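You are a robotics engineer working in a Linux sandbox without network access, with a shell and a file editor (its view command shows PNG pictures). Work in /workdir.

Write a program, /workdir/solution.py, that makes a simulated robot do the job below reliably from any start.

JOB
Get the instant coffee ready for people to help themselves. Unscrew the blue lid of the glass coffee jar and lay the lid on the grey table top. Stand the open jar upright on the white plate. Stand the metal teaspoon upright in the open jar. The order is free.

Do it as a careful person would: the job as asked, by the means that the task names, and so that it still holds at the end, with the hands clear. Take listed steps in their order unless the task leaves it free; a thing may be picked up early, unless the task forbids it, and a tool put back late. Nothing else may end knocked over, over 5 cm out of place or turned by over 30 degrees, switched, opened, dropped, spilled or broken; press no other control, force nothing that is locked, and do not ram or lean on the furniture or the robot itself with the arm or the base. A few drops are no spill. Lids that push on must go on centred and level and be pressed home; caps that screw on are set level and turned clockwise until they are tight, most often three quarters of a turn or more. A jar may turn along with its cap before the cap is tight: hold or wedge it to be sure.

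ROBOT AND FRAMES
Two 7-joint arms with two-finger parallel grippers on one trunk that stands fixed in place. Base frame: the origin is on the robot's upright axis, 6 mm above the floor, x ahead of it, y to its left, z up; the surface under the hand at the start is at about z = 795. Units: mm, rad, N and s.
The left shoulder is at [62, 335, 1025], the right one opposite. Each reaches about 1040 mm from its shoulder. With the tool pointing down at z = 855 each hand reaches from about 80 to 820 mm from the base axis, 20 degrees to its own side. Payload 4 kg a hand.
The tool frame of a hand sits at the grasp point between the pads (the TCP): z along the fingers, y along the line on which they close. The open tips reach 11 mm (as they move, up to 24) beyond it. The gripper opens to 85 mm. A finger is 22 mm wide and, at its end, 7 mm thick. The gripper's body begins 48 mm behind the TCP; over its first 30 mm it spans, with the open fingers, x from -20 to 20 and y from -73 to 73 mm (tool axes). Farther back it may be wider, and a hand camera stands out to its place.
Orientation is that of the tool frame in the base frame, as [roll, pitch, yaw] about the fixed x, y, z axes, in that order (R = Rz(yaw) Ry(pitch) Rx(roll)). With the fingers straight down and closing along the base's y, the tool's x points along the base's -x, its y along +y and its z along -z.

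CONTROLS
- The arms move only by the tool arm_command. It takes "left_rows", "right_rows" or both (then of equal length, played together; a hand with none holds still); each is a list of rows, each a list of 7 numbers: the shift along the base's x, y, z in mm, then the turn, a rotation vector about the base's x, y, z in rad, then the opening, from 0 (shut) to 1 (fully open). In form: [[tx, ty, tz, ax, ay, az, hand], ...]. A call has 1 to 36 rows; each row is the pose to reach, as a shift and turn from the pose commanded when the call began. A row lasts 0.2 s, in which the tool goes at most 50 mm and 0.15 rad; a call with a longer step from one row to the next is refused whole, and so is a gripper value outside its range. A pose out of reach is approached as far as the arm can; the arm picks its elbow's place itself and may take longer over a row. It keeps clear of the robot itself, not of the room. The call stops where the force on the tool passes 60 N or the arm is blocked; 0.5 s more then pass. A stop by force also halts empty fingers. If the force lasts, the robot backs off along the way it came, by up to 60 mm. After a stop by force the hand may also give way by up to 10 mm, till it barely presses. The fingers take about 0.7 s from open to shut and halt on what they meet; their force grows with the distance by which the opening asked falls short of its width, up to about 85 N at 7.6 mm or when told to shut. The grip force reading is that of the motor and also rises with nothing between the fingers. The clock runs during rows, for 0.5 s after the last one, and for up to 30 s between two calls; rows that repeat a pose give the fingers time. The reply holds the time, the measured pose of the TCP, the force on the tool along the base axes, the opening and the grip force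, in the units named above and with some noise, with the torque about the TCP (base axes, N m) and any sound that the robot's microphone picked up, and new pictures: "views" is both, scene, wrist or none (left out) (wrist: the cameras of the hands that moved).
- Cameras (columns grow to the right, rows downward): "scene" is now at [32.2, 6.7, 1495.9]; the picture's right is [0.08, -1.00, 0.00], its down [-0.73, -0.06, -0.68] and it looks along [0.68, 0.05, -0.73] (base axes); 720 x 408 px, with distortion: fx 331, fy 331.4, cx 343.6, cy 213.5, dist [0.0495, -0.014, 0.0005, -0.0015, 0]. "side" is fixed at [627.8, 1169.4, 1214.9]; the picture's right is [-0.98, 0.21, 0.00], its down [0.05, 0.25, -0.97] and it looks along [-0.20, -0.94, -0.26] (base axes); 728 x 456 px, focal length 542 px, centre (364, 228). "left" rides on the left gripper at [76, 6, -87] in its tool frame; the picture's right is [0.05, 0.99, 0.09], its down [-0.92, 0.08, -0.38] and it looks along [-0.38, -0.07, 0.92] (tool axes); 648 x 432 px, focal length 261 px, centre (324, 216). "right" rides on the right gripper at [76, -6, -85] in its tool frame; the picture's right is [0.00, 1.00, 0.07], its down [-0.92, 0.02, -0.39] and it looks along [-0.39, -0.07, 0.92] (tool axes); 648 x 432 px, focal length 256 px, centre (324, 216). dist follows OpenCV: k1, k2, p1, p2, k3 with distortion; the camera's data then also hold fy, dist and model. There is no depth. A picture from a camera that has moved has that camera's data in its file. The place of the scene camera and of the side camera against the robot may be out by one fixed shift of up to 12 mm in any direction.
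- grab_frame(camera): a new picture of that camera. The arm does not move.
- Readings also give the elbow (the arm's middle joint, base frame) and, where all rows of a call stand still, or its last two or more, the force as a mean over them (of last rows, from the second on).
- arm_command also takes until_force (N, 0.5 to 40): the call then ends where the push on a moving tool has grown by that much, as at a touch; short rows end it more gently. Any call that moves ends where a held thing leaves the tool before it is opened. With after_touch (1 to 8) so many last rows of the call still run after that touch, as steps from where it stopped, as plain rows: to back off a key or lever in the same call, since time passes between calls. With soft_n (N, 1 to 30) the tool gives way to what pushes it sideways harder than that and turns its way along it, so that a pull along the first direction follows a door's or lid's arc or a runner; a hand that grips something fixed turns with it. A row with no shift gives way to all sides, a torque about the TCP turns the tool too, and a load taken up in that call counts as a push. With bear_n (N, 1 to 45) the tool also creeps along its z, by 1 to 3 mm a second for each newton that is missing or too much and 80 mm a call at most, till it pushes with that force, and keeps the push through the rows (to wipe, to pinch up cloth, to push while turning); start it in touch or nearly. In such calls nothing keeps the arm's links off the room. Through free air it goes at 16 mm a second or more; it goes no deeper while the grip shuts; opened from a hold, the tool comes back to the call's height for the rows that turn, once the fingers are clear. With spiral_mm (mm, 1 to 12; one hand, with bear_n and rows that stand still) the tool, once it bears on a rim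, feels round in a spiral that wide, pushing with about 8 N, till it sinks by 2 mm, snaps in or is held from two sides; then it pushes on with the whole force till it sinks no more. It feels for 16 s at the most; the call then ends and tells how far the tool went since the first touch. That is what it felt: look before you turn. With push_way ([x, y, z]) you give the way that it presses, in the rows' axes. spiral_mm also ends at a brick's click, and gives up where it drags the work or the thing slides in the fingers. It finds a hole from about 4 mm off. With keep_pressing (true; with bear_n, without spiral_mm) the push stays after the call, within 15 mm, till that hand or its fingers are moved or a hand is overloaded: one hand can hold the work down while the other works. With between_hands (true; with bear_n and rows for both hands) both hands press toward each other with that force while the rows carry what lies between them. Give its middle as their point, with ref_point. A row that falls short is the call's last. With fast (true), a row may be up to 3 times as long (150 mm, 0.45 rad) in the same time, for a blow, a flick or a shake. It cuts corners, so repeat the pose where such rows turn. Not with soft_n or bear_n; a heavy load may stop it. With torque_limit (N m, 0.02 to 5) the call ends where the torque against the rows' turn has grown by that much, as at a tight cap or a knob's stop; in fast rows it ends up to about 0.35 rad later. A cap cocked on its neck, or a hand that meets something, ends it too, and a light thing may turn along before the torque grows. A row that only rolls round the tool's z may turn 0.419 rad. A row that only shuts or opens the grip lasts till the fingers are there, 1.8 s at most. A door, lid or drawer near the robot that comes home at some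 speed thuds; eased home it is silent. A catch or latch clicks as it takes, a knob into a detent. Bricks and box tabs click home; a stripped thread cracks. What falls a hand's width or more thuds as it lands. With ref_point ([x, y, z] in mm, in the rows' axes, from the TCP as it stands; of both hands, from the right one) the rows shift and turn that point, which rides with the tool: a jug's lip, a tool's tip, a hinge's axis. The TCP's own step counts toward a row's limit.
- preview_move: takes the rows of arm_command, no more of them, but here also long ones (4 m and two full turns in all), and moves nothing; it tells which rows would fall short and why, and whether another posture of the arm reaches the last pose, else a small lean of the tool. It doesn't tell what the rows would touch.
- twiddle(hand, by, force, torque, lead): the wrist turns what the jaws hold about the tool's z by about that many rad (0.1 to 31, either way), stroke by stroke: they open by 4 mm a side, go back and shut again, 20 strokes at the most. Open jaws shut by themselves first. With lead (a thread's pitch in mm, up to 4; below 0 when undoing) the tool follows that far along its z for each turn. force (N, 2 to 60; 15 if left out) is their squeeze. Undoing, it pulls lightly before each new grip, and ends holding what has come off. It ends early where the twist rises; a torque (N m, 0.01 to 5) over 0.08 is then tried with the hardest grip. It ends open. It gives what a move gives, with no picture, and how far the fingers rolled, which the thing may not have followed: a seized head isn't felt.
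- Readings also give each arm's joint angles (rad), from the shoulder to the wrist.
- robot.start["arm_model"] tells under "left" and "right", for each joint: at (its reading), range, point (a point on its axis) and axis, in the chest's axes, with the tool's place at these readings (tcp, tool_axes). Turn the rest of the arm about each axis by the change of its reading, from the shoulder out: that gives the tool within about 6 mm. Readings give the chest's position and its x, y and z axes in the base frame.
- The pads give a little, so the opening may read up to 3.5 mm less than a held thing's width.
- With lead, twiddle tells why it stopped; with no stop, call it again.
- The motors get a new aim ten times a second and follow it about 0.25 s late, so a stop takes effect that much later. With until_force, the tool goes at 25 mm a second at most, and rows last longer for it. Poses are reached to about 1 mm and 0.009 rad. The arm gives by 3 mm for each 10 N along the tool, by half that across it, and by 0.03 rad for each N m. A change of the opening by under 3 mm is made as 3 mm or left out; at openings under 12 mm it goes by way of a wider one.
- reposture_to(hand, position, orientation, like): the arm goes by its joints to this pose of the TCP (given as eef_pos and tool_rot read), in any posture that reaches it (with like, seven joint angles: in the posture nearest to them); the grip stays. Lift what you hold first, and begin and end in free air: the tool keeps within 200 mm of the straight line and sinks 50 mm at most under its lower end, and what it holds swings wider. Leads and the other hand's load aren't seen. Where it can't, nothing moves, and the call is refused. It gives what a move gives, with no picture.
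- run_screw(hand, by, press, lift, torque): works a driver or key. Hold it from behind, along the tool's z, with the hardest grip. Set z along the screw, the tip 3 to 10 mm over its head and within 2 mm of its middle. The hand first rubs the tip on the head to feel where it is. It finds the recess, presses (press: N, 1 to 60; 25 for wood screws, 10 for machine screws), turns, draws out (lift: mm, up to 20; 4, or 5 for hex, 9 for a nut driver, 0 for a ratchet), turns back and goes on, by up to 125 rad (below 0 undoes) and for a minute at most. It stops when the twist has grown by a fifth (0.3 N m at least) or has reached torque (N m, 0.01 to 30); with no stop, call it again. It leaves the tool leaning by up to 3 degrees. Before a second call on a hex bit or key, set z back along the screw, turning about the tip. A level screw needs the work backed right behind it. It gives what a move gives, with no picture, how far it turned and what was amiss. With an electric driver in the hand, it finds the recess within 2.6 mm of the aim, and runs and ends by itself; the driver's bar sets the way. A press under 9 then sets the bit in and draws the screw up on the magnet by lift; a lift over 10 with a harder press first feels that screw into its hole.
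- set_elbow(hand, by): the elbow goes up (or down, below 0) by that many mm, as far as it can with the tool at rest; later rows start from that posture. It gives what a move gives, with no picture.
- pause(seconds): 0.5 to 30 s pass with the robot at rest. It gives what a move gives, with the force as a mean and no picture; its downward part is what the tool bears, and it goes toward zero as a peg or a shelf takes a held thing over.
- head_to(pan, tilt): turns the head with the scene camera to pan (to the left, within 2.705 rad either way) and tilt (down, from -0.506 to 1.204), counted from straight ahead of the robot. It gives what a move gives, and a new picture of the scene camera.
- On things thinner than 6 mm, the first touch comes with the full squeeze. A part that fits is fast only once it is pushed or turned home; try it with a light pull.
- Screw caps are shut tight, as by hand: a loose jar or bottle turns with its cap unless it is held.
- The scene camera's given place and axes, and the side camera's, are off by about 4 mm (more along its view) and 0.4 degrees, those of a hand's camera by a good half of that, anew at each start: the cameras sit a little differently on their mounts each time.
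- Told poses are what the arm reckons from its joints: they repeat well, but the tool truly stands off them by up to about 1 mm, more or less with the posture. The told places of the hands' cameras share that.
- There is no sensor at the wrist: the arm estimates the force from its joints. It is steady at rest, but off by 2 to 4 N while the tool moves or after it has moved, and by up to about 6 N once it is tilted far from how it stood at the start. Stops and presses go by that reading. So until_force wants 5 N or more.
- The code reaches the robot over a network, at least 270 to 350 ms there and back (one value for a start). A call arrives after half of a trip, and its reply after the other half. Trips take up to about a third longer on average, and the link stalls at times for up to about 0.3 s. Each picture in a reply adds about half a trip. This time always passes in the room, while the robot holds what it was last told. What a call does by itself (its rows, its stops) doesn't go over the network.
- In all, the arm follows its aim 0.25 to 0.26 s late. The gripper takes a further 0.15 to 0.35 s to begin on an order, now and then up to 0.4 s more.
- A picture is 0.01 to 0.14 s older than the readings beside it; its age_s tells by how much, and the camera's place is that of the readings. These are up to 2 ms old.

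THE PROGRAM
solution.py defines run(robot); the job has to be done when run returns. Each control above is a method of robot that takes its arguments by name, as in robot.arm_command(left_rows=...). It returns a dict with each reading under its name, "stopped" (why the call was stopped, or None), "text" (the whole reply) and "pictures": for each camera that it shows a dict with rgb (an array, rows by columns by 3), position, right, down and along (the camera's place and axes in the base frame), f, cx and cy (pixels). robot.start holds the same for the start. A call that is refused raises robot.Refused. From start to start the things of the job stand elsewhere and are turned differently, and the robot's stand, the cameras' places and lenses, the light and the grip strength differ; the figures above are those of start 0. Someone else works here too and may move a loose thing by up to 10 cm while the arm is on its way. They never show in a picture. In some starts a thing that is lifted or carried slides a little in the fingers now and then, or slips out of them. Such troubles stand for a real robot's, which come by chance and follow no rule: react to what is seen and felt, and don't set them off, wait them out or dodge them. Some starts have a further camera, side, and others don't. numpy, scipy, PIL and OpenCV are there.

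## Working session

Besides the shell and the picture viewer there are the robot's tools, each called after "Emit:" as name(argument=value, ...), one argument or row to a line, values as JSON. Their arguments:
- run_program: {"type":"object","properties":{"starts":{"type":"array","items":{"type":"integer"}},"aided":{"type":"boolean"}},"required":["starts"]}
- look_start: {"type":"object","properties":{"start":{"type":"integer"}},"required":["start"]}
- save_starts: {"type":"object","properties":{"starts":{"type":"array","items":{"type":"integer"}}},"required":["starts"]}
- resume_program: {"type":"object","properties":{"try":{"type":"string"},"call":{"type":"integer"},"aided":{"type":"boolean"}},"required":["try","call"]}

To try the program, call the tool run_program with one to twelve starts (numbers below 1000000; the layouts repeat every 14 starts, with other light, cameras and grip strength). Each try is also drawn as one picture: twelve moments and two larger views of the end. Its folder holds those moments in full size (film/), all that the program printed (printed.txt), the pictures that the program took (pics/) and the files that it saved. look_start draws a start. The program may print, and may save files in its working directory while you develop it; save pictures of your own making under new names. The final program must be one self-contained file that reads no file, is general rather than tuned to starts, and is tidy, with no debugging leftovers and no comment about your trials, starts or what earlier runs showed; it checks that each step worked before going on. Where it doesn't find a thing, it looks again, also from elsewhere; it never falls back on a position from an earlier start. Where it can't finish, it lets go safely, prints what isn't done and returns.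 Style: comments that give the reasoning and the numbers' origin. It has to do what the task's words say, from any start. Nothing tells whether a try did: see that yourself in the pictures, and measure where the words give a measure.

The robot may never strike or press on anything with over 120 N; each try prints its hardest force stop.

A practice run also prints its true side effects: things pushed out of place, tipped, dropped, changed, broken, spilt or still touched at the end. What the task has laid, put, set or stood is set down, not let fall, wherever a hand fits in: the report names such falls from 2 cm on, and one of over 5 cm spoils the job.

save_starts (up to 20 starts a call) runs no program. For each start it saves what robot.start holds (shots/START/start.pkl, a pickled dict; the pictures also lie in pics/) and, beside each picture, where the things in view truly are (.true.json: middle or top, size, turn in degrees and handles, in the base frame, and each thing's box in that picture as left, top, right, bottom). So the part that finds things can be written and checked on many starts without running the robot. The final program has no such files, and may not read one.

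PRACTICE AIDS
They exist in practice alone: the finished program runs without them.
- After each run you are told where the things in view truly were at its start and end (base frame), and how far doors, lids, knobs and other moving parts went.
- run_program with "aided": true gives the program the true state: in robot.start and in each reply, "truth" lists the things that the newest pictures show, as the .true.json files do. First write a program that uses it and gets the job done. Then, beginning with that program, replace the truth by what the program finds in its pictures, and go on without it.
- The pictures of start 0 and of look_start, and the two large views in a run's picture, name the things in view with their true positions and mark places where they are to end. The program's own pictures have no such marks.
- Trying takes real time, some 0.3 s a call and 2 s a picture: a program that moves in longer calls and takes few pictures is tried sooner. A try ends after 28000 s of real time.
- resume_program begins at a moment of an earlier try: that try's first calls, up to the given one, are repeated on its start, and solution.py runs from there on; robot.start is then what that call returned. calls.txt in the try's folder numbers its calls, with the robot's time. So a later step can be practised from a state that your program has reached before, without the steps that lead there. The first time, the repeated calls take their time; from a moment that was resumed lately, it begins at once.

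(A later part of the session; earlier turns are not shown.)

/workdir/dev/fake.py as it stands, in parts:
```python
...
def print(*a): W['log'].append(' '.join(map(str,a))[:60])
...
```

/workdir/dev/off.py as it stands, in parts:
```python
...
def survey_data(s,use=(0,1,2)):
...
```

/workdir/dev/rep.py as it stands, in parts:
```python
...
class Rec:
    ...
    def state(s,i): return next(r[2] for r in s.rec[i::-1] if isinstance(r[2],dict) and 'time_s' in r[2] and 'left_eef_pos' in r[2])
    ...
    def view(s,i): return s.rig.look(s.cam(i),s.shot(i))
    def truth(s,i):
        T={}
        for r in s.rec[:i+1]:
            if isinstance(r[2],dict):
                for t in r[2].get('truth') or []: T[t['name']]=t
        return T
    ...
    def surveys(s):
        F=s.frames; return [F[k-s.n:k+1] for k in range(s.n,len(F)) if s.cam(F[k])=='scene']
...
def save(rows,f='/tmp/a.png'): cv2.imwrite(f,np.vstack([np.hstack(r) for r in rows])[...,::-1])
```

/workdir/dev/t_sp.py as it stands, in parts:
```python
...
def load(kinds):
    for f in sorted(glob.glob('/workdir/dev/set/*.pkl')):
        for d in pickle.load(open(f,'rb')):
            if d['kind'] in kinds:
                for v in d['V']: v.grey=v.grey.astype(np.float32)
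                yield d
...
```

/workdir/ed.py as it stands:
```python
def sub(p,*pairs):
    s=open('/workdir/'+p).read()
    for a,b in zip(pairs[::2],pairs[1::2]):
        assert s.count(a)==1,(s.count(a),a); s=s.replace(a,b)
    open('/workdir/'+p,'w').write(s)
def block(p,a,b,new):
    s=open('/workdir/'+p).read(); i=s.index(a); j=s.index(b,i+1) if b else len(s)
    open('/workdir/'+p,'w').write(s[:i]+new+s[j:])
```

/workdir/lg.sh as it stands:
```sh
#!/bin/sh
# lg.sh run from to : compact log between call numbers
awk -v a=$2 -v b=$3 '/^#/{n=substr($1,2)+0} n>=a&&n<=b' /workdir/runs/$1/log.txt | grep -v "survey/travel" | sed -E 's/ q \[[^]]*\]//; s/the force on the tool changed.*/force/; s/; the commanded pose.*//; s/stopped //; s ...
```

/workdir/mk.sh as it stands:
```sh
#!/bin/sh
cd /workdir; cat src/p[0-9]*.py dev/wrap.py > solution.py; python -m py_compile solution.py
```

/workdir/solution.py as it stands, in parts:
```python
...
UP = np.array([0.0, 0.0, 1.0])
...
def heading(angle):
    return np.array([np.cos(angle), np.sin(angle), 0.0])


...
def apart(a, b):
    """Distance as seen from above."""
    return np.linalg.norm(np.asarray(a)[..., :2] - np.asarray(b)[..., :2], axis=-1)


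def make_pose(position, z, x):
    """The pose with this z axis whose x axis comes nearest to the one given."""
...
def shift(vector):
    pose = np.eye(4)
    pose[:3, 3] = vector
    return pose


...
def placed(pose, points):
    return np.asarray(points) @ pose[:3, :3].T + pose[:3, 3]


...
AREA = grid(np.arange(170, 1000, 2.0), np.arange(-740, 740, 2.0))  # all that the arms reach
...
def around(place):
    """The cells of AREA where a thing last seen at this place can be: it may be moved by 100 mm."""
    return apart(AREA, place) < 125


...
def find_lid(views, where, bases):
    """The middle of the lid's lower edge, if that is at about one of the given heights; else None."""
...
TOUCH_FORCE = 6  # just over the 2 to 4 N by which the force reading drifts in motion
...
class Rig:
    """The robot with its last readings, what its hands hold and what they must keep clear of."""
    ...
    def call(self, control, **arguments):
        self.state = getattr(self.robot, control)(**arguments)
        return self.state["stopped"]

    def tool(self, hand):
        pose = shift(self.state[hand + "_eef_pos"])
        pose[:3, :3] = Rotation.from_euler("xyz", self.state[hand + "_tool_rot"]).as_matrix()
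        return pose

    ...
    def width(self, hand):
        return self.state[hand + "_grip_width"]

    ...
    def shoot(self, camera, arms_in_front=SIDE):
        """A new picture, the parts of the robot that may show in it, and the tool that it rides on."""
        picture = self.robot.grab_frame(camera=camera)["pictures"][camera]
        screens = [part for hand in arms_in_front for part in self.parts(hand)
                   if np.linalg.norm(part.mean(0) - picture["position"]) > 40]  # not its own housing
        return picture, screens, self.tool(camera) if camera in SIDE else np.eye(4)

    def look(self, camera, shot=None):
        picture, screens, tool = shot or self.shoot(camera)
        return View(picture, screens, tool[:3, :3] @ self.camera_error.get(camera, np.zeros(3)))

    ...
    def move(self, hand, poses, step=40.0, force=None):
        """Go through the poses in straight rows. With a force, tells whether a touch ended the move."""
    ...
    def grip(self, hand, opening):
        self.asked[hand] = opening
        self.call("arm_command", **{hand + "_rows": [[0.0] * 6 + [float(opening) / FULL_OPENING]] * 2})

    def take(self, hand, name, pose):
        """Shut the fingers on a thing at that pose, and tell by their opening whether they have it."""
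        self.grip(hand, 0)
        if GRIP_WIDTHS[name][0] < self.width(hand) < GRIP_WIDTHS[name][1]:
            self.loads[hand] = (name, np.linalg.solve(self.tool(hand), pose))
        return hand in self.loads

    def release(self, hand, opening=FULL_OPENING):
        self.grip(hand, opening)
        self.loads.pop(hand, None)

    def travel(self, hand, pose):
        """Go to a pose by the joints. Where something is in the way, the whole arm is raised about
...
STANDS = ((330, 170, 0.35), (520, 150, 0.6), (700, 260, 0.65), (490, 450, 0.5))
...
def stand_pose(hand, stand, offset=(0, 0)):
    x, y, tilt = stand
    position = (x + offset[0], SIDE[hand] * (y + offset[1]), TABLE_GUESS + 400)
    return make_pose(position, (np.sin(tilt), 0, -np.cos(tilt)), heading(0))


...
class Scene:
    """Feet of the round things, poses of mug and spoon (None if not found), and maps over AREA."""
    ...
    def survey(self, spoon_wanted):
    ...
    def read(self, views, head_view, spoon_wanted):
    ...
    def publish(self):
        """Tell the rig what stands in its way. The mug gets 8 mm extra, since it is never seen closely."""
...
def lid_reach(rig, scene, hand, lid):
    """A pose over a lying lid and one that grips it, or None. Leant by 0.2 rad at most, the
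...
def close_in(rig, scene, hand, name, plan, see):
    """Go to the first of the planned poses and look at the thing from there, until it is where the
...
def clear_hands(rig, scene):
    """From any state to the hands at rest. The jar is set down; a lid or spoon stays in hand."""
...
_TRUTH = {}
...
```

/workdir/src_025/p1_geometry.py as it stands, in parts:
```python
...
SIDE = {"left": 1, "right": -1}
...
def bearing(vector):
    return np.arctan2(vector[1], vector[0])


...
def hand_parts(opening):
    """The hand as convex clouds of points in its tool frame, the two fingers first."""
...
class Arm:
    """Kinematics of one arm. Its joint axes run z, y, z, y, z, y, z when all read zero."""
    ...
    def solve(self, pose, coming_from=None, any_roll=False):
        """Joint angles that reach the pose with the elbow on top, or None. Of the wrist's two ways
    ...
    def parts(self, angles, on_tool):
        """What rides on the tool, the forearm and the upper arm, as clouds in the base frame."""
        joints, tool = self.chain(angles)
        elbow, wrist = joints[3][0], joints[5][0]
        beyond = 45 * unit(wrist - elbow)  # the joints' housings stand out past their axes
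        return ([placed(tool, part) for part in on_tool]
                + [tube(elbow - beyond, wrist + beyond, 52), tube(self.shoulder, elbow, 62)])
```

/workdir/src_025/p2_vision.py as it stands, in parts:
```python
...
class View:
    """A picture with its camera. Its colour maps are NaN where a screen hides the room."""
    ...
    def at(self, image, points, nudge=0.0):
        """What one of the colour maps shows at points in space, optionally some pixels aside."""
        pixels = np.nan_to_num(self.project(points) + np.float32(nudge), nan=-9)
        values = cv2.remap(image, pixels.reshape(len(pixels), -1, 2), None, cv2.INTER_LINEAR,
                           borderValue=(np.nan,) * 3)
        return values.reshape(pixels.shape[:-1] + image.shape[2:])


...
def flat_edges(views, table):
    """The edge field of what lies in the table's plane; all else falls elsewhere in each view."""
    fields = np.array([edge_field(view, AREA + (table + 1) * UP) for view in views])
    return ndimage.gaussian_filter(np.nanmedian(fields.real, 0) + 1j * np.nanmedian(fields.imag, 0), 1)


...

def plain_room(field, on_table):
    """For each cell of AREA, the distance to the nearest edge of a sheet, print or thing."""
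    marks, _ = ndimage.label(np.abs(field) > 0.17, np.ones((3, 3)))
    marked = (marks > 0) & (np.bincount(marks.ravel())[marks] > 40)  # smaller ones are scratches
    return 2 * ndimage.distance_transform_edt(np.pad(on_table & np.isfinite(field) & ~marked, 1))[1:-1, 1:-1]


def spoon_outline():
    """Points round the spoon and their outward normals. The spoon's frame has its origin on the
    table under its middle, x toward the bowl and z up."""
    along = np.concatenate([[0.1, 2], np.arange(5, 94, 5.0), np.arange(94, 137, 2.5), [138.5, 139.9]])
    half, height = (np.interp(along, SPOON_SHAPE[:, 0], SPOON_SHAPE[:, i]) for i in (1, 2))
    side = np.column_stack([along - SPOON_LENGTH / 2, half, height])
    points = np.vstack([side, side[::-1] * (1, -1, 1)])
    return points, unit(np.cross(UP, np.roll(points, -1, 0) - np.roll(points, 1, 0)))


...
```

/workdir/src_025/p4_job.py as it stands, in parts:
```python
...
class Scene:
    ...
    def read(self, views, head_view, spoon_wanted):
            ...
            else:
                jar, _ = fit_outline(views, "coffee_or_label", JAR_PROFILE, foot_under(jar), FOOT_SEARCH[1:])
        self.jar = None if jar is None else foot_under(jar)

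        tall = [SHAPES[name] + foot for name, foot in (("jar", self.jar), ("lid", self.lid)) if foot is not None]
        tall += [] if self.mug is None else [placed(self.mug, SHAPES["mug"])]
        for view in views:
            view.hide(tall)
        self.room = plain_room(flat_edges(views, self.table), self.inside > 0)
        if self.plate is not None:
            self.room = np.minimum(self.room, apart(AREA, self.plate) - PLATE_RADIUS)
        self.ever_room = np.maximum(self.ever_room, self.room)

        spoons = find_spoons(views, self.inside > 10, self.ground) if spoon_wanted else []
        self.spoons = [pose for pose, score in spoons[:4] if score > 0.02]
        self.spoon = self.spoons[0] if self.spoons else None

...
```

View /tmp/a.png

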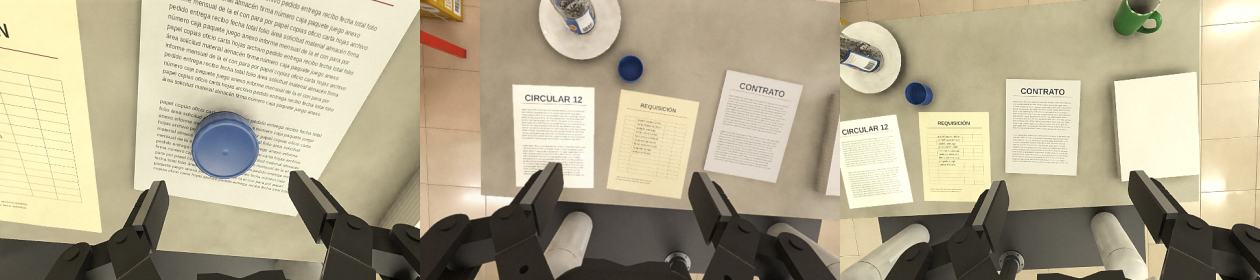

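```bash
cd /workdir && ./mk.sh && cat >> solution.py <<'E'

def _real_run(robot):
    rig=Rig(robot); scene=Scene(rig); scene.survey(False); hand='right'
    for n,short in enumerate((3.5,None,3.5,None)):
        poses=close_in(rig,scene,hand,'lid',lambda:lid_reach(rig,scene,hand,scene.lid),lambda:find_lid([rig.look(hand)],around(scene.lid),[scene.lid[2]]))
        rig.move(hand,poses,5.,TOUCH_FORCE); rig.take(hand,'lid',shift(scene.lid)); scene.publish()
        if short: rig.grip(hand,rig.width(hand)-short)
        L=[]
        def rel():
            rig.shoot(hand); t=_TRUTH.get('lid'); L.append('%s w%.1f f%.0f'%(placed(np.linalg.inv(rig.tool(hand)),t['centre']).round(),rig.width(hand),rig.state[hand+'_grasp_force']))
        try:
            rel(); rig.move(hand,poses[:1])
            for st in STANDS+STANDS[:2]: rig.travel(hand,stand_pose(hand,st)); rig.call('pause',seconds=5); rel()
            rig.travel(hand,poses[0]); rig.move(hand,[poses[1],shift(-22*UP)@poses[1]],2.,TOUCH_FORCE); rig.release(hand); rig.move(hand,poses[:1]); rel()
        finally: print(short,*L)
E
```

```text
(no output)
```

Emit:
resume_program(
  try="026_start51",
  call=81,
  aided=true,
)

```text
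start 51: the program crashed; ended at 321 s after 38 calls; force stops 0; side effects: none; picture: runs/027_start51/film.png
truly, at the start (base frame, mm): coffee jar middle [632.0, -65.0, 872.0], turned -165.0 degrees; sorting table top top [454.0, -9.0, 790.0], turned -91.0 degrees; side plate middle [646.0, 331.0, 800.0], turned -25.0 degrees; teaspoon middle [601.0, -222.0, 797.0], turned 165.0 degrees; lid middle [632.0, -65.0, 944.0], turned -85.0 degrees; original contract middle [405.0, -151.0, 792.0], turned -97.0 degrees; requisition form middle [336.0, 123.0, 790.0], its own corners [[206.0, 242.0, 790.0], [188.0, 27.0, 790.0], [466.0, 4.0, 790.0], [484.0, 219.0, 790.0]], 100% lying open
truly, at the end (base frame, mm): coffee jar middle [632.0, -65.0, 872.0], turned -166.0 degrees; sorting table top top [454.0, -9.0, 790.0], turned -91.0 degrees; side plate middle [646.0, 331.0, 800.0], turned -25.0 degrees; teaspoon middle [601.0, -222.0, 797.0], turned 165.0 degrees; lid middle [320.0, -179.0, 807.0], turned 0.0 degrees; original contract middle [405.0, -151.0, 792.0], turned -97.0 degrees; circular middle [340.0, 393.0, 790.0], its own corners [[196.0, 496.0, 790.0], [204.0, 280.0, 790.0], [483.0, 291.0, 790.0], [475.0, 506.0, 790.0]], 100% lying open
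3.5 [-1.  0. 13.] w64.4 f20 [-1. -0. 12.] w64.4 f19 [-0.  0. 12.] w64.4 f19 [-2.  1. 12.] w64.4 f19 [-2.  0. 12.] w64.4 f20
calls 38 real 158 cpu 9
Traceback (most recent call last):
  File "solution.py", line 1750, in run
    try: _real_run(spy)
         ~~~~~~~~~^^^^^
  File "solution.py", line 1765, in _real_run
    for st in STANDS+STANDS[:2]: rig.travel(hand,stand_pose(hand,st)); rig.call('pause',seconds=5); rel()
                                 ~~~~~~~~~~^^^^^^^^^^^^^^^^^^^^^^^^^^
  File "solution.py", line 829, in travel
    raise Setback(stopped)
<run_path>.Setback: stopped (right hand): the held thing left the tool; the commanded pose is now the measured one
```

```bash
cd /workdir && ./lg.sh 027_start51 36 40 200; python - <<'E'
s=open('solution.py').read()
s=s.replace("enumerate((3.5,None,3.5,None))","enumerate((None,5,None,5,3.5))").replace("        finally: print(short,*L)","        except Setback: L.append('SLIP'); clear_hands(rig,scene); scene.survey(False)\n        finally: print(short,*L)")
s=s.replace("for st in STANDS+STANDS[:2]: rig.travel(hand,stand_pose(hand,st));","for st in range(6): rig.travel(hand,make_pose((380+20*(st%2),-190,scene.table+90),(np.sin(.3+.3*(st%2)),0,-np.cos(.3+.3*(st%2))),heading(0)));")
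open('solution.py','w').write(s)
E
```

```text
#36 t317 <module> R [490.7 -448.6 1194.8] F [1. -0.3 0. ] w 64.40 19.50 
#37 pic 'right'}
#38 t321 travel R [397.4 -223.5 1189.6] F [2.7 1.2 1.5] w 61.60 0 STOP (right hand): the held thing left the tool
 TRUTH lid (320 -179 807) 0 180
```

Emit:
resume_program(
  try="026_start51",
  call=81,
  aided=true,
)

```text
start 51: the program crashed; ended at 327 s after 47 calls; force stops 0; side effects: coffee jar/cap is still touched; picture: runs/028_start51/film.png
truly, at the start (base frame, mm): coffee jar middle [632.0, -65.0, 872.0], turned -165.0 degrees; sorting table top top [454.0, -9.0, 790.0], turned -91.0 degrees; side plate middle [646.0, 331.0, 800.0], turned -25.0 degrees; teaspoon middle [601.0, -222.0, 797.0], turned 165.0 degrees; lid middle [632.0, -65.0, 944.0], turned -85.0 degrees; original contract middle [405.0, -151.0, 792.0], turned -97.0 degrees; requisition form middle [336.0, 123.0, 790.0], its own corners [[206.0, 242.0, 790.0], [188.0, 27.0, 790.0], [466.0, 4.0, 790.0], [484.0, 219.0, 790.0]], 100% lying open
truly, at the end (base frame, mm): coffee jar middle [632.0, -65.0, 872.0], turned -166.0 degrees; sorting table top top [454.0, -9.0, 790.0], turned -91.0 degrees; side plate middle [646.0, 331.0, 800.0], turned -25.0 degrees; teaspoon middle [601.0, -222.0, 797.0], turned 165.0 degrees; lid middle [493.0, -449.0, 1189.0], turned 79.0 degrees; blank paper block middle [378.0, -471.0, 805.0], turned -89.0 degrees; mug middle [665.0, -424.0, 838.0], turned -136.0 degrees; circular middle [340.0, 393.0, 790.0], its own corners [[196.0, 496.0, 790.0], [204.0, 280.0, 790.0], [483.0, 291.0, 790.0], [475.0, 506.0, 790.0]], 100% lying open
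None [-0.  0. 11.] w64.4 f45 [-1.  0. 12.] w64.4 f45 SLIP
calls 47 real 173 cpu 13
Traceback (most recent call last):
  File "solution.py", line 1750, in run
    try: _real_run(spy)
         ~~~~~~~~~^^^^^
  File "solution.py", line 1757, in _real_run
    poses=close_in(rig,scene,hand,'lid',lambda:lid_reach(rig,scene,hand,scene.lid),lambda:find_lid([rig.look(hand)],around(scene.lid),[scene.lid[2]]))
  File "solution.py", line 1121, in close_in
    poses = plan()
  File "solution.py", line 1757, in <lambda>
    poses=close_in(rig,scene,hand,'lid',lambda:lid_reach(rig,scene,hand,scene.lid),lambda:find_lid([rig.look(hand)],around(scene.lid),[scene.lid[2]]))
                                               ~~~~~~~~~^^^^^^^^^^^^^^^^^^^^^^^^^^
  File "solution.py", line 1008, in lid_reach
    under = ("table", "lid", "plate") if scene.on_plate(lid) else ("table", "lid")
                                         ~~~~~~~~~~~~~~^^^^^
  File "solution.py", line 978, in on_plate
    return self.plate is not None and apart(foot, self.plate) < within
                                      ~~~~~^^^^^^^^^^^^^^^^^^
  File "solution.py", line 68, in apart
    return np.linalg.norm(np.asarray(a)[..., :2] - np.asarray(b)[..., :2], axis=-1)
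                          ~~~~~~~~~~~~~^^^^^^^^^
IndexError: too many indices for array: array is 0-dimensional, but 1 were indexed
```

```bash
cd /workdir && ./lg.sh 028_start51 19 31 200 | grep -v " pic \|^lid"; python - <<'E'
exec(open('/workdir/dev/off.py').read())
rec=pickle.load(open('/workdir/runs/028_start51/rec.pkl','rb')); 
for i,(c,k,o) in enumerate(rec):
    if not isinstance(o,dict): continue
    if 'right_eef_pos' in o: s=o
    for t in o.get('truth') or []:
        if t['name']=='lid' and i>20 and c=='grab_frame' and k['camera']=='right':
            T=shift(s['right_eef_pos']); T[:3,:3]=Rotation.from_euler('xyz',s['right_tool_rot']).as_matrix(); print(i,placed(np.linalg.inv(T),t['centre']),s['right_grip_width'],s['right_grasp_force'])
E
```

```text
#19 t271 close_in/travel R [541.2 61.8 874. ] F [-0.1 1.1 0.9] w 85.20 0.10 
CLOSE lid [541.8 60.2 789.8] err [0.8 0.2 -0.2]
#21 t275 move R [541.2 60.2 814.1] F [0.7 -0.1 2.2] w 85.20 0 
#22 t278 take/grip R [541.4 60.3 814.5] F [0.4 -0.2 1.3] w 64.40 45 
#24 t279 move R [541.2 60. 874.2] F [0. -0.8 -0.3] w 64.40 44.60 
 TRUTH lid (541 60 863) 71 0
#25 t281 travel R [552. 69.8 1097.4] F [0.8 2.4 -0.2] w 64.40 44.80 
 TRUTH lid (555 72 1086) 73 20
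#26 t286 travel R [394.5 -179.3 933. ] F [3.3 1.3 -0.9] w 64.40 44.20 
 TRUTH lid (399 -179 922) 79 25
#27 t287 travel R [378.9 -188.8 879.3] F [0.7 1.3 -0.5] w 64.40 44.70 
 TRUTH lid (382 -189 868) 79 17
#28 t293 <module> R [379.1 -188.7 879.6] F [0.7 1.1 -0.3] w 64.40 44.70 
#30 t298 clear_hands/travel R [490.7 -449. 1195.8] F [1.6 1.2 0.2] w 64.40 44.50 
 TRUTH lid (493 -449 1190) 79 28
23 [-0.4  0.4 11.5] 64.4 45.0
29 [-0.7  0.3 11.9] 64.4 44.7
34 [-0.   0.6  6.2] 64.4 44.1
38 [-1.1 -0.2  5.1] 64.4 43.6
42 [-0.4 -0.   5.7] 64.4 44.6
46 [-0.1  0.3  6.3] 64.4 44.1
```

```bash
cd /workdir && ./mk.sh && cat >> solution.py <<'E'

def _real_run(robot):
    rig=Rig(robot); hand='right'; down=rig.tool(hand); rig.asked[hand]=0; spot=np.append(down[:2,3],790.)
    def rel(tag):
        v=rig.look(hand); t=_TRUTH.get('lid'); print(tag,placed(np.linalg.inv(rig.tool(hand)),t['centre']).round(),t['centre'],t.get('tilt'),'w%.1f f%.0f'%(rig.width(hand),rig.state[hand+'_grasp_force']),find_lid([v],apart(AREA,spot)<30,[790.]))
    rel('held')
    for n in range(3):
        rig.release(hand); rel('open'); rig.move(hand,[shift(60*UP)@down]); rel('up')
        if _TRUTH['lid']['centre'][2]<810: break
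        rig.move(hand,[shift(2*UP)@down],10.); rig.grip(hand,0); rel('shut')
E
```

```text
(no output)
```

Emit:
resume_program(
  try="026_start51",
  call=64,
  aided=true,
)

```text
start 51: the program ran to its end; ended at 201 s after 5 calls; force stops 0; side effects: none; picture: runs/029_start51/film.png
truly, at the start (base frame, mm): coffee jar middle [632.0, -65.0, 872.0], turned -165.0 degrees; sorting table top top [454.0, -9.0, 790.0], turned -91.0 degrees; side plate middle [646.0, 331.0, 800.0], turned -25.0 degrees; teaspoon middle [601.0, -222.0, 797.0], turned 165.0 degrees; lid middle [632.0, -65.0, 944.0], turned -85.0 degrees; original contract middle [405.0, -151.0, 792.0], turned -97.0 degrees; requisition form middle [336.0, 123.0, 790.0], its own corners [[206.0, 242.0, 790.0], [188.0, 27.0, 790.0], [466.0, 4.0, 790.0], [484.0, 219.0, 790.0]], 100% lying open
truly, at the end (base frame, mm): coffee jar middle [632.0, -65.0, 872.0], turned -166.0 degrees; sorting table top top [454.0, -9.0, 790.0], turned -91.0 degrees; side plate middle [646.0, 331.0, 800.0], turned -25.0 degrees; teaspoon middle [601.0, -222.0, 797.0], turned 165.0 degrees; lid middle [541.0, 59.0, 803.0], turned 70.0 degrees; requisition form middle [336.0, 123.0, 790.0], its own corners [[206.0, 242.0, 790.0], [188.0, 27.0, 790.0], [466.0, 4.0, 790.0], [484.0, 219.0, 790.0]], 100% lying open; original contract middle [405.0, -151.0, 792.0], turned -97.0 degrees; circular middle [340.0, 393.0, 790.0], its own corners [[196.0, 496.0, 790.0], [204.0, 280.0, 790.0], [483.0, 291.0, 790.0], [475.0, 506.0, 790.0]], 100% lying open
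held [ -2.   1. -12.] [544.0, 59.0, 820.0] 4 w63.6 f38 None
open [-5.  1.  5.] [541.0, 59.0, 803.0] 0 w85.2 f0 [540.2  58.2 790. ]
up [-5.  1. 65.] [541.0, 59.0, 803.0] 0 w85.2 f0 [539.5  58.  790. ]
calls 5 real 9 cpu 0
```

```bash
cd /workdir && sed -i 's/down=rig.tool(hand); rig.asked\[hand\]=0;/down=shift((0,0,808-rig.tool(hand)[2,3]))@rig.tool(hand);/' solution.py
```

```text
(no output)
```

Emit:
resume_program(
  try="026_start51",
  call=66,
  aided=true,
)

```text
start 51: the program ran to its end; ended at 203 s after 5 calls; force stops 0; side effects: none; picture: runs/030_start51/film.png
truly, at the start (base frame, mm): coffee jar middle [632.0, -65.0, 872.0], turned -165.0 degrees; sorting table top top [454.0, -9.0, 790.0], turned -91.0 degrees; side plate middle [646.0, 331.0, 800.0], turned -25.0 degrees; teaspoon middle [601.0, -222.0, 797.0], turned 165.0 degrees; lid middle [632.0, -65.0, 944.0], turned -85.0 degrees; original contract middle [405.0, -151.0, 792.0], turned -97.0 degrees; requisition form middle [336.0, 123.0, 790.0], its own corners [[206.0, 242.0, 790.0], [188.0, 27.0, 790.0], [466.0, 4.0, 790.0], [484.0, 219.0, 790.0]], 100% lying open
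truly, at the end (base frame, mm): coffee jar middle [632.0, -65.0, 872.0], turned -166.0 degrees; sorting table top top [454.0, -9.0, 790.0], turned -91.0 degrees; side plate middle [646.0, 331.0, 800.0], turned -25.0 degrees; teaspoon middle [601.0, -222.0, 797.0], turned 165.0 degrees; lid middle [541.0, 60.0, 803.0], turned 71.0 degrees; requisition form middle [336.0, 123.0, 790.0], its own corners [[206.0, 242.0, 790.0], [188.0, 27.0, 790.0], [466.0, 4.0, 790.0], [484.0, 219.0, 790.0]], 100% lying open; original contract middle [405.0, -151.0, 792.0], turned -97.0 degrees; circular middle [340.0, 393.0, 790.0], its own corners [[196.0, 496.0, 790.0], [204.0, 280.0, 790.0], [483.0, 291.0, 790.0], [475.0, 506.0, 790.0]], 100% lying open
held [-5.  1. 71.] [541.0, 60.0, 803.0] 0 w85.2 f0 [540.2  59.2 790. ]
open [-4.  1. 70.] [541.0, 60.0, 803.0] 0 w85.2 f0 [539.8  59.2 790. ]
up [-4.  1. 65.] [541.0, 60.0, 803.0] 0 w85.2 f0 [539.8  59.2 790. ]
calls 5 real 7 cpu 0
```

```bash
cd /workdir && cat > dev/t_bare.py <<'E'
exec(open('/workdir/dev/rep.py').read())
import json
ST=pickle.load(open('/workdir/shots/0/start.pkl','rb')); ARMS={h:Arm(ST,h) for h in SIDE}
def plain_views(name,k=0):
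    F=[f for f in sorted(glob.glob(f'/workdir/runs/{name}/pics/*.png')) if not os.path.basename(f).startswith(('000','001'))]
    e=[i for i,f in enumerate(F) if 'scene' in f][k]; V=[]
    for j,f in enumerate(F[e-8:e+1]):
        p=json.load(open(f[:-4]+'.json')); p['rgb']=cv2.imread(f)[...,::-1].copy(); p['position']=np.array(p['position'])
        scr=[q for h in SIDE for q in ARMS[h].parts(ARMS[h].solve(stand_pose(h,STANDS[min(j//2,3)])),hand_parts(85)) if np.linalg.norm(q.mean(0)-p['position'])>40]
        V.append(View(p,scr))
    return V
LAY={}
def truth_of(n):
    n%=14
    if n not in LAY: LAY[n]=survey_data(n)[2] if os.path.exists(f'/workdir/runs/011_start{n}') else None
    return LAY[n]
def paper_dist(T):
    d=np.full(AREA.shape[:2],np.inf)
    for n in('requisition form','circular','original contract','blank paper block'):
        t=T[n]
        if 'corners' in t: c=np.array(t['corners']); mid=c.mean(0); a=bearing(c[1]-c[0]); sx,sy=apart(c[1],c[0]),apart(c[2],c[1])
        else: mid=np.array(t['centre']); a=np.radians(t['yaw']); sx,sy=t['size'][:2]
        u=np.abs((AREA-mid)@heading(a))-sx/2; v=np.abs((AREA-mid)@heading(a+np.pi/2))-sy/2
        d=np.minimum(d,np.where((u>0)&(v>0),np.hypot(u,v),np.maximum(u,v)))
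    return d
def table_of(T):
    t=T['sorting table top']; c=np.array(t.get('top') or t['centre']); a=np.radians(t['yaw'])
    return c[2],np.minimum(600-np.abs((AREA-c)@heading(a)),300-np.abs((AREA-c)@heading(a+np.pi/2)))
def show(m): return cv2.resize(np.nan_to_num(np.clip(m,0,255)).astype(np.uint8)[::-1,::-1],(370,207),interpolation=cv2.INTER_AREA)
E
python - <<'E'
exec(open('/workdir/dev/t_bare.py').read())
T=truth_of(55); print({k:list(v) for k,v in T.items() if k in('circular','original contract','sorting table top')})
rows=[]
for n in (55,47,52,54,45):
    V=plain_views(f'026_start{n}')[:8]; z,ins=table_of(truth_of(n))
    L=np.array([v.at(v.light,AREA+z*UP) for v in V]); L[:,ins<0]=np.nan
    g=L.mean(-1); 
    ref=np.array([np.nanmedian(l[x<np.nanquantile(x,.45)],0) for l,x in zip(L,g)])
    M=np.nanmedian(L-ref[:,None,None],0); room=plain_room(flat_edges(V,z),ins>0)
    rows.append([show(100+300*M),show(np.repeat((100+600*(M[...,1]-M[...,2]))[...,None],3,-1)),show(np.stack([room*3,room*3,(room>34)*255],-1))])
save(rows)
E
```

```text
Traceback (most recent call last):
  File "<stdin>", line 2, in <module>
AttributeError: 'NoneType' object has no attribute 'items'
```

View /tmp/a.png

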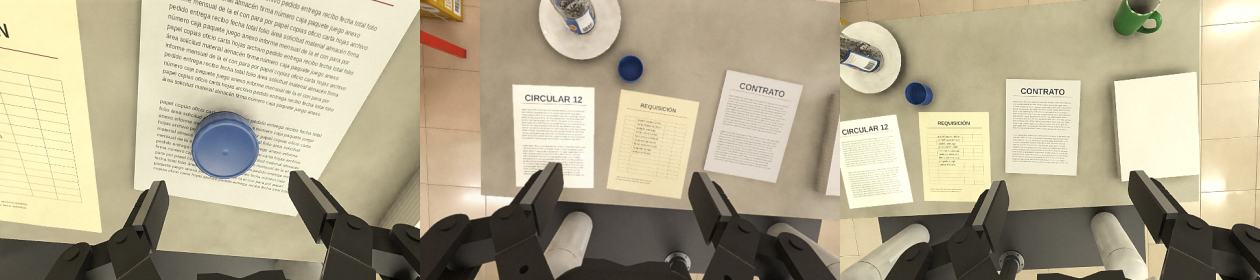

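```bash
cd /workdir && PYTHONPATH=. python - <<'E'
from ed import *
sub('dev/t_bare.py',"else None\n","else Rec({12:'021_start40',13:'021_start41'}[n]).truth(21)\n")
E
cat > /tmp/b.py <<'E'
exec(open('/workdir/dev/t_bare.py').read())
T=truth_of(55); print({k:list(v) for k,v in T.items() if k in('circular','original contract','sorting table top')})
rows=[]
for n in (55,47,52,54,45):
    V=plain_views(f'026_start{n}')[:8]; z,ins=table_of(truth_of(n))
    L=np.array([v.at(v.light,AREA+z*UP) for v in V]); L[:,ins<0]=np.nan
    g=L.mean(-1); 
    ref=np.array([np.nanmedian(l[x<np.nanquantile(x,.45)],0) for l,x in zip(L,g)])
    M=np.nanmedian(L-ref[:,None,None],0); room=plain_room(flat_edges(V,z),ins>0)
    rows.append([show(100+300*M),show(np.repeat((100+600*(M[...,1]-M[...,2]))[...,None],3,-1)),show(np.stack([room*3,room*3,(room>34)*255],-1))])
save(rows)
E
python /tmp/b.py
```

```text
{'sorting table top': ['name', 'top', 'size', 'yaw'], 'original contract': ['name', 'centre', 'size', 'yaw', 'tilt', 'foot_top_z'], 'circular': ['name', 'centre', 'corners', 'top_z', 'own_corners', 'lies_open']}
```

View /tmp/a.png

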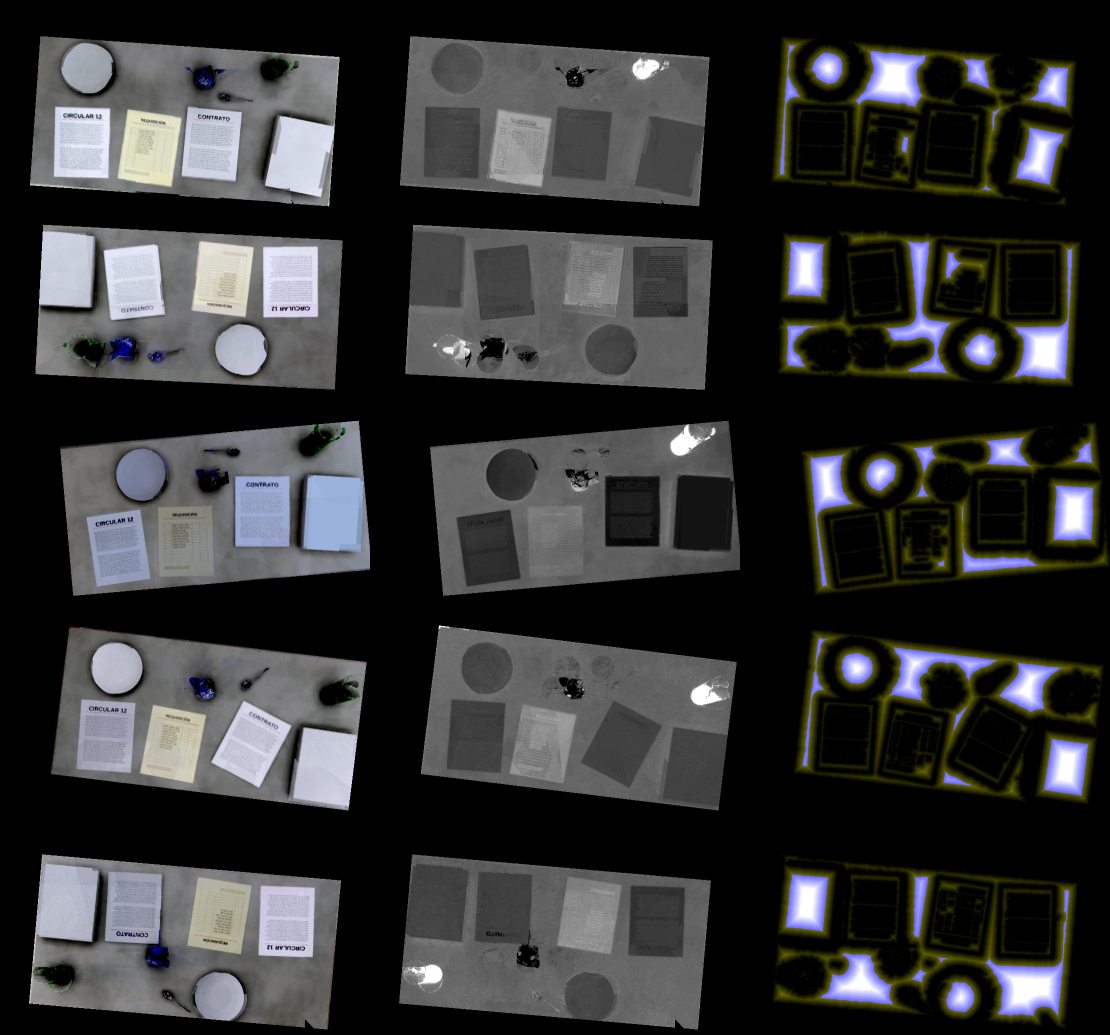

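```bash
cd /workdir && cat > /tmp/b.py <<'E'
exec(open('/workdir/dev/t_bare.py').read())
out=[]
names=[d.split('/')[-1] for d in sorted(glob.glob('/workdir/runs/0*')) if d.split('/')[-1][:3] in('016','017','019','026')]
for name in names:
    n=int(name.split('start')[1])
    try: V=plain_views(name)[:8] if name[:3]=='026' else (lambda R:[R.view(i) for i in R.surveys()[0][:-1]])(Rec(name))
    except Exception as e: continue
    T=truth_of(n); z,ins=table_of(T); pd=paper_dist(T)
    L=np.array([v.at(v.light,AREA+z*UP) for v in V]); L[:,ins<0]=np.nan
    room=plain_room(flat_edges(V,z),ins>0)
    ref=np.nanquantile(L[:,room>4],.3,axis=1)
    M=np.nanmedian(L-ref[:,None,None],0); M=cv2.blur(np.nan_to_num(M),(15,15))
    g=M.mean(-1); t=np.abs(M[...,1]-M[...,2])
    bare=(room>30)&(pd>20)&(apart(AREA,T['side plate']['centre'])>120); pap=(room>12)&(pd<-20)
    out.append('%d g %.2f/%.2f g+t %.2f/%.2f g+2t %.2f/%.2f'%(n,*[x for k in(0,1,2) for x in(np.quantile((g+k*t)[bare],.98),(g+k*t)[pap].min())]))
for i in range(0,len(out),2): print(' | '.join(out[i:i+2]))
E
python /tmp/b.py
```

```text
20 g 0.09/0.28 g+t 0.10/0.37 g+2t 0.11/0.41 | 21 g 0.08/0.24 g+t 0.09/0.30 g+2t 0.12/0.36
22 g 0.06/0.13 g+t 0.08/0.18 g+2t 0.09/0.23 | 23 g 0.15/0.08 g+t 0.16/0.14 g+2t 0.17/0.19
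24 g 0.16/0.24 g+t 0.18/0.33 g+2t 0.20/0.40 | 25 g 0.06/0.14 g+t 0.07/0.19 g+2t 0.08/0.24
26 g 0.06/0.11 g+t 0.06/0.19 g+2t 0.06/0.25 | 27 g 0.12/0.18 g+t 0.13/0.25 g+2t 0.14/0.32
20 g 0.08/0.28 g+t 0.09/0.34 g+2t 0.10/0.38 | 25 g 0.06/0.15 g+t 0.06/0.20 g+2t 0.07/0.25
28 g 0.06/0.12 g+t 0.07/0.18 g+2t 0.08/0.23 | 29 g 0.09/0.12 g+t 0.10/0.20 g+2t 0.10/0.29
30 g 0.13/0.09 g+t 0.14/0.17 g+2t 0.16/0.25 | 31 g 0.07/0.20 g+t 0.10/0.32 g+2t 0.15/0.38
32 g 0.06/0.11 g+t 0.07/0.18 g+2t 0.07/0.23 | 33 g 0.10/0.17 g+t 0.10/0.22 g+2t 0.11/0.27
34 g 0.07/0.07 g+t 0.08/0.12 g+2t 0.09/0.18 | 35 g 0.06/0.30 g+t 0.07/0.37 g+2t 0.08/0.42
36 g 0.07/0.25 g+t 0.09/0.37 g+2t 0.12/0.41 | 37 g 0.13/0.18 g+t 0.15/0.22 g+2t 0.18/0.22
38 g 0.07/0.16 g+t 0.08/0.25 g+2t 0.09/0.34 | 39 g 0.13/0.33 g+t 0.14/0.40 g+2t 0.15/0.45
40 g 0.05/0.20 g+t 0.06/0.33 g+2t 0.06/0.38 | 41 g 0.15/0.14 g+t 0.17/0.21 g+2t 0.19/0.28
42 g 0.11/0.21 g+t 0.12/0.27 g+2t 0.13/0.32 | 43 g 0.07/0.21 g+t 0.08/0.27 g+2t 0.09/0.33
44 g 0.07/0.26 g+t 0.08/0.29 g+2t 0.10/0.31 | 45 g 0.07/0.17 g+t 0.07/0.22 g+2t 0.08/0.28
46 g 0.07/0.32 g+t 0.08/0.35 g+2t 0.09/0.35 | 47 g 0.06/0.26 g+t 0.06/0.31 g+2t 0.07/0.37
48 g 0.09/0.07 g+t 0.10/0.17 g+2t 0.11/0.26 | 49 g 0.06/0.20 g+t 0.07/0.28 g+2t 0.09/0.33
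50 g 0.11/0.26 g+t 0.13/0.31 g+2t 0.15/0.36 | 51 g 0.11/0.22 g+t 0.13/0.29 g+2t 0.15/0.36
52 g 0.11/0.05 g+t 0.12/0.09 g+2t 0.14/0.11 | 53 g 0.10/0.12 g+t 0.11/0.17 g+2t 0.11/0.22
54 g 0.07/0.22 g+t 0.08/0.28 g+2t 0.08/0.34 | 55 g 0.09/0.28 g+t 0.10/0.32 g+2t 0.12/0.36
```

```bash
cd /workdir && PYTHONPATH=. python - <<'E'
from ed import *
s=open('src/p2_vision.py').read()
a=s.index('def plain_room('); b=s.index('def spoon_outline')
s=s[:a]+'''def bare_room(views, table, on_table):
    """For each cell of AREA, the distance to the nearest sheet, print or thing."""
    field = flat_edges(views, table)
    plain = on_table & (np.abs(field) < 0.17)
    # Blank paper has no edges, but it is lighter than the top, and yellower or bluer. Under half of
    # the plain cells are paper, so the 30th percentile is the top's own colour in each view.
    lights = [view.at(view.light, AREA + table * UP) for view in views]
    rise = np.nanmedian([light - np.nanquantile(light[plain], 0.3, axis=0) for light in lights], 0)
    rise = cv2.blur(np.nan_to_num(rise), (5, 5))
    paleness = rise.mean(-1) + 2 * np.abs(rise[..., 1] - rise[..., 2])  # top: up to 0.15; paper: from 0.2
    marks, _ = ndimage.label((np.abs(field) >= 0.17) | (paleness > 0.17), np.ones((3, 3)))
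    marked = (marks > 0) & (np.bincount(marks.ravel())[marks] > 40)  # smaller ones are scratches
    return 2 * ndimage.distance_transform_edt(np.pad(on_table & np.isfinite(field) & ~marked, 1))[1:-1, 1:-1]


'''+s[b:]
open('src/p2_vision.py','w').write(s)
sub('src/p4_job.py','plain_room(flat_edges(views, self.table), self.inside > 0)','bare_room(views, self.table, self.inside > 0)')
E
cat > /tmp/b.py <<'E'
exec(open('/workdir/dev/t_bare.py').read())
out=[]; ims=[]
def old_room(field,on):
    marks,_=ndimage.label(np.abs(field)>.17,np.ones((3,3))); marked=(marks>0)&(np.bincount(marks.ravel())[marks]>40)
    return 2*ndimage.distance_transform_edt(np.pad(on&np.isfinite(field)&~marked,1))[1:-1,1:-1]
names=[d.split('/')[-1] for d in sorted(glob.glob('/workdir/runs/0*')) if d.split('/')[-1][:3] in('016','017','019','026')]
for name in names:
    n=int(name.split('start')[1])
    V=plain_views(name)[:8] if name[:3]=='026' else (lambda R:[R.view(i) for i in R.surveys()[0][:-1]])(Rec(name))
    T=truth_of(n); z,ins=table_of(T); pd=paper_dist(T); off=apart(AREA,T['side plate']['centre'])>120
    a=old_room(flat_edges(V,z),ins>0)*off; b=bare_room(V,z,ins>0)*off
    out.append('%d bad %d>%d kept %.2f'%(n,((a>34)&(pd<28)).sum(),((b>34)&(pd<28)).sum(),((b>34)&(pd>28)).sum()/((a>34)&(pd>28)).sum()))
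for i in range(0,len(out),4): print(' | '.join(out[i:i+4]))
T=truth_of(55); z,ins=table_of(T)
G=[np.nanmedian([v.at(v.grey,AREA+z*UP) for v in plain_views('026_start55',k)[:8]],0) for k in(0,-1)]
m=np.stack([G[0],G[1],G[1]],-1); cv2.imwrite('/tmp/a.png',np.nan_to_num(np.clip(120+250*m,0,255)).astype(np.uint8)[::-1,::-1][80:400,50:500,::-1])
E
python /tmp/b.py
```

```text
20 bad 7380>0 kept 0.99 | 21 bad 8512>0 kept 0.96 | 22 bad 7662>0 kept 1.00 | 23 bad 7544>0 kept 0.94
24 bad 7527>0 kept 0.95 | 25 bad 7944>0 kept 1.00 | 26 bad 7826>0 kept 1.00 | 27 bad 7424>0 kept 0.98
20 bad 6733>0 kept 1.00 | 25 bad 7750>0 kept 1.00 | 28 bad 7360>0 kept 1.00 | 29 bad 6499>0 kept 1.00
30 bad 6610>0 kept 0.91 | 31 bad 7915>0 kept 0.91 | 32 bad 7644>0 kept 1.00 | 33 bad 6908>0 kept 1.00
34 bad 8366>0 kept 1.00 | 35 bad 8210>0 kept 1.00 | 36 bad 7052>0 kept 0.99 | 37 bad 7692>0 kept 0.93
38 bad 7880>0 kept 1.00 | 39 bad 6925>0 kept 0.98 | 40 bad 8667>0 kept 0.99 | 41 bad 6855>0 kept 0.89
42 bad 6689>0 kept 0.99 | 43 bad 7026>0 kept 1.00 | 44 bad 7151>0 kept 0.96 | 45 bad 7908>0 kept 1.00
46 bad 7569>0 kept 1.00 | 47 bad 7853>0 kept 1.00 | 48 bad 6529>0 kept 0.99 | 49 bad 6905>0 kept 0.99
50 bad 5596>0 kept 0.96 | 51 bad 7040>0 kept 0.96 | 52 bad 8076>99 kept 0.96 | 53 bad 7132>0 kept 1.00
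54 bad 7757>0 kept 1.00 | 55 bad 7011>0 kept 0.99
```

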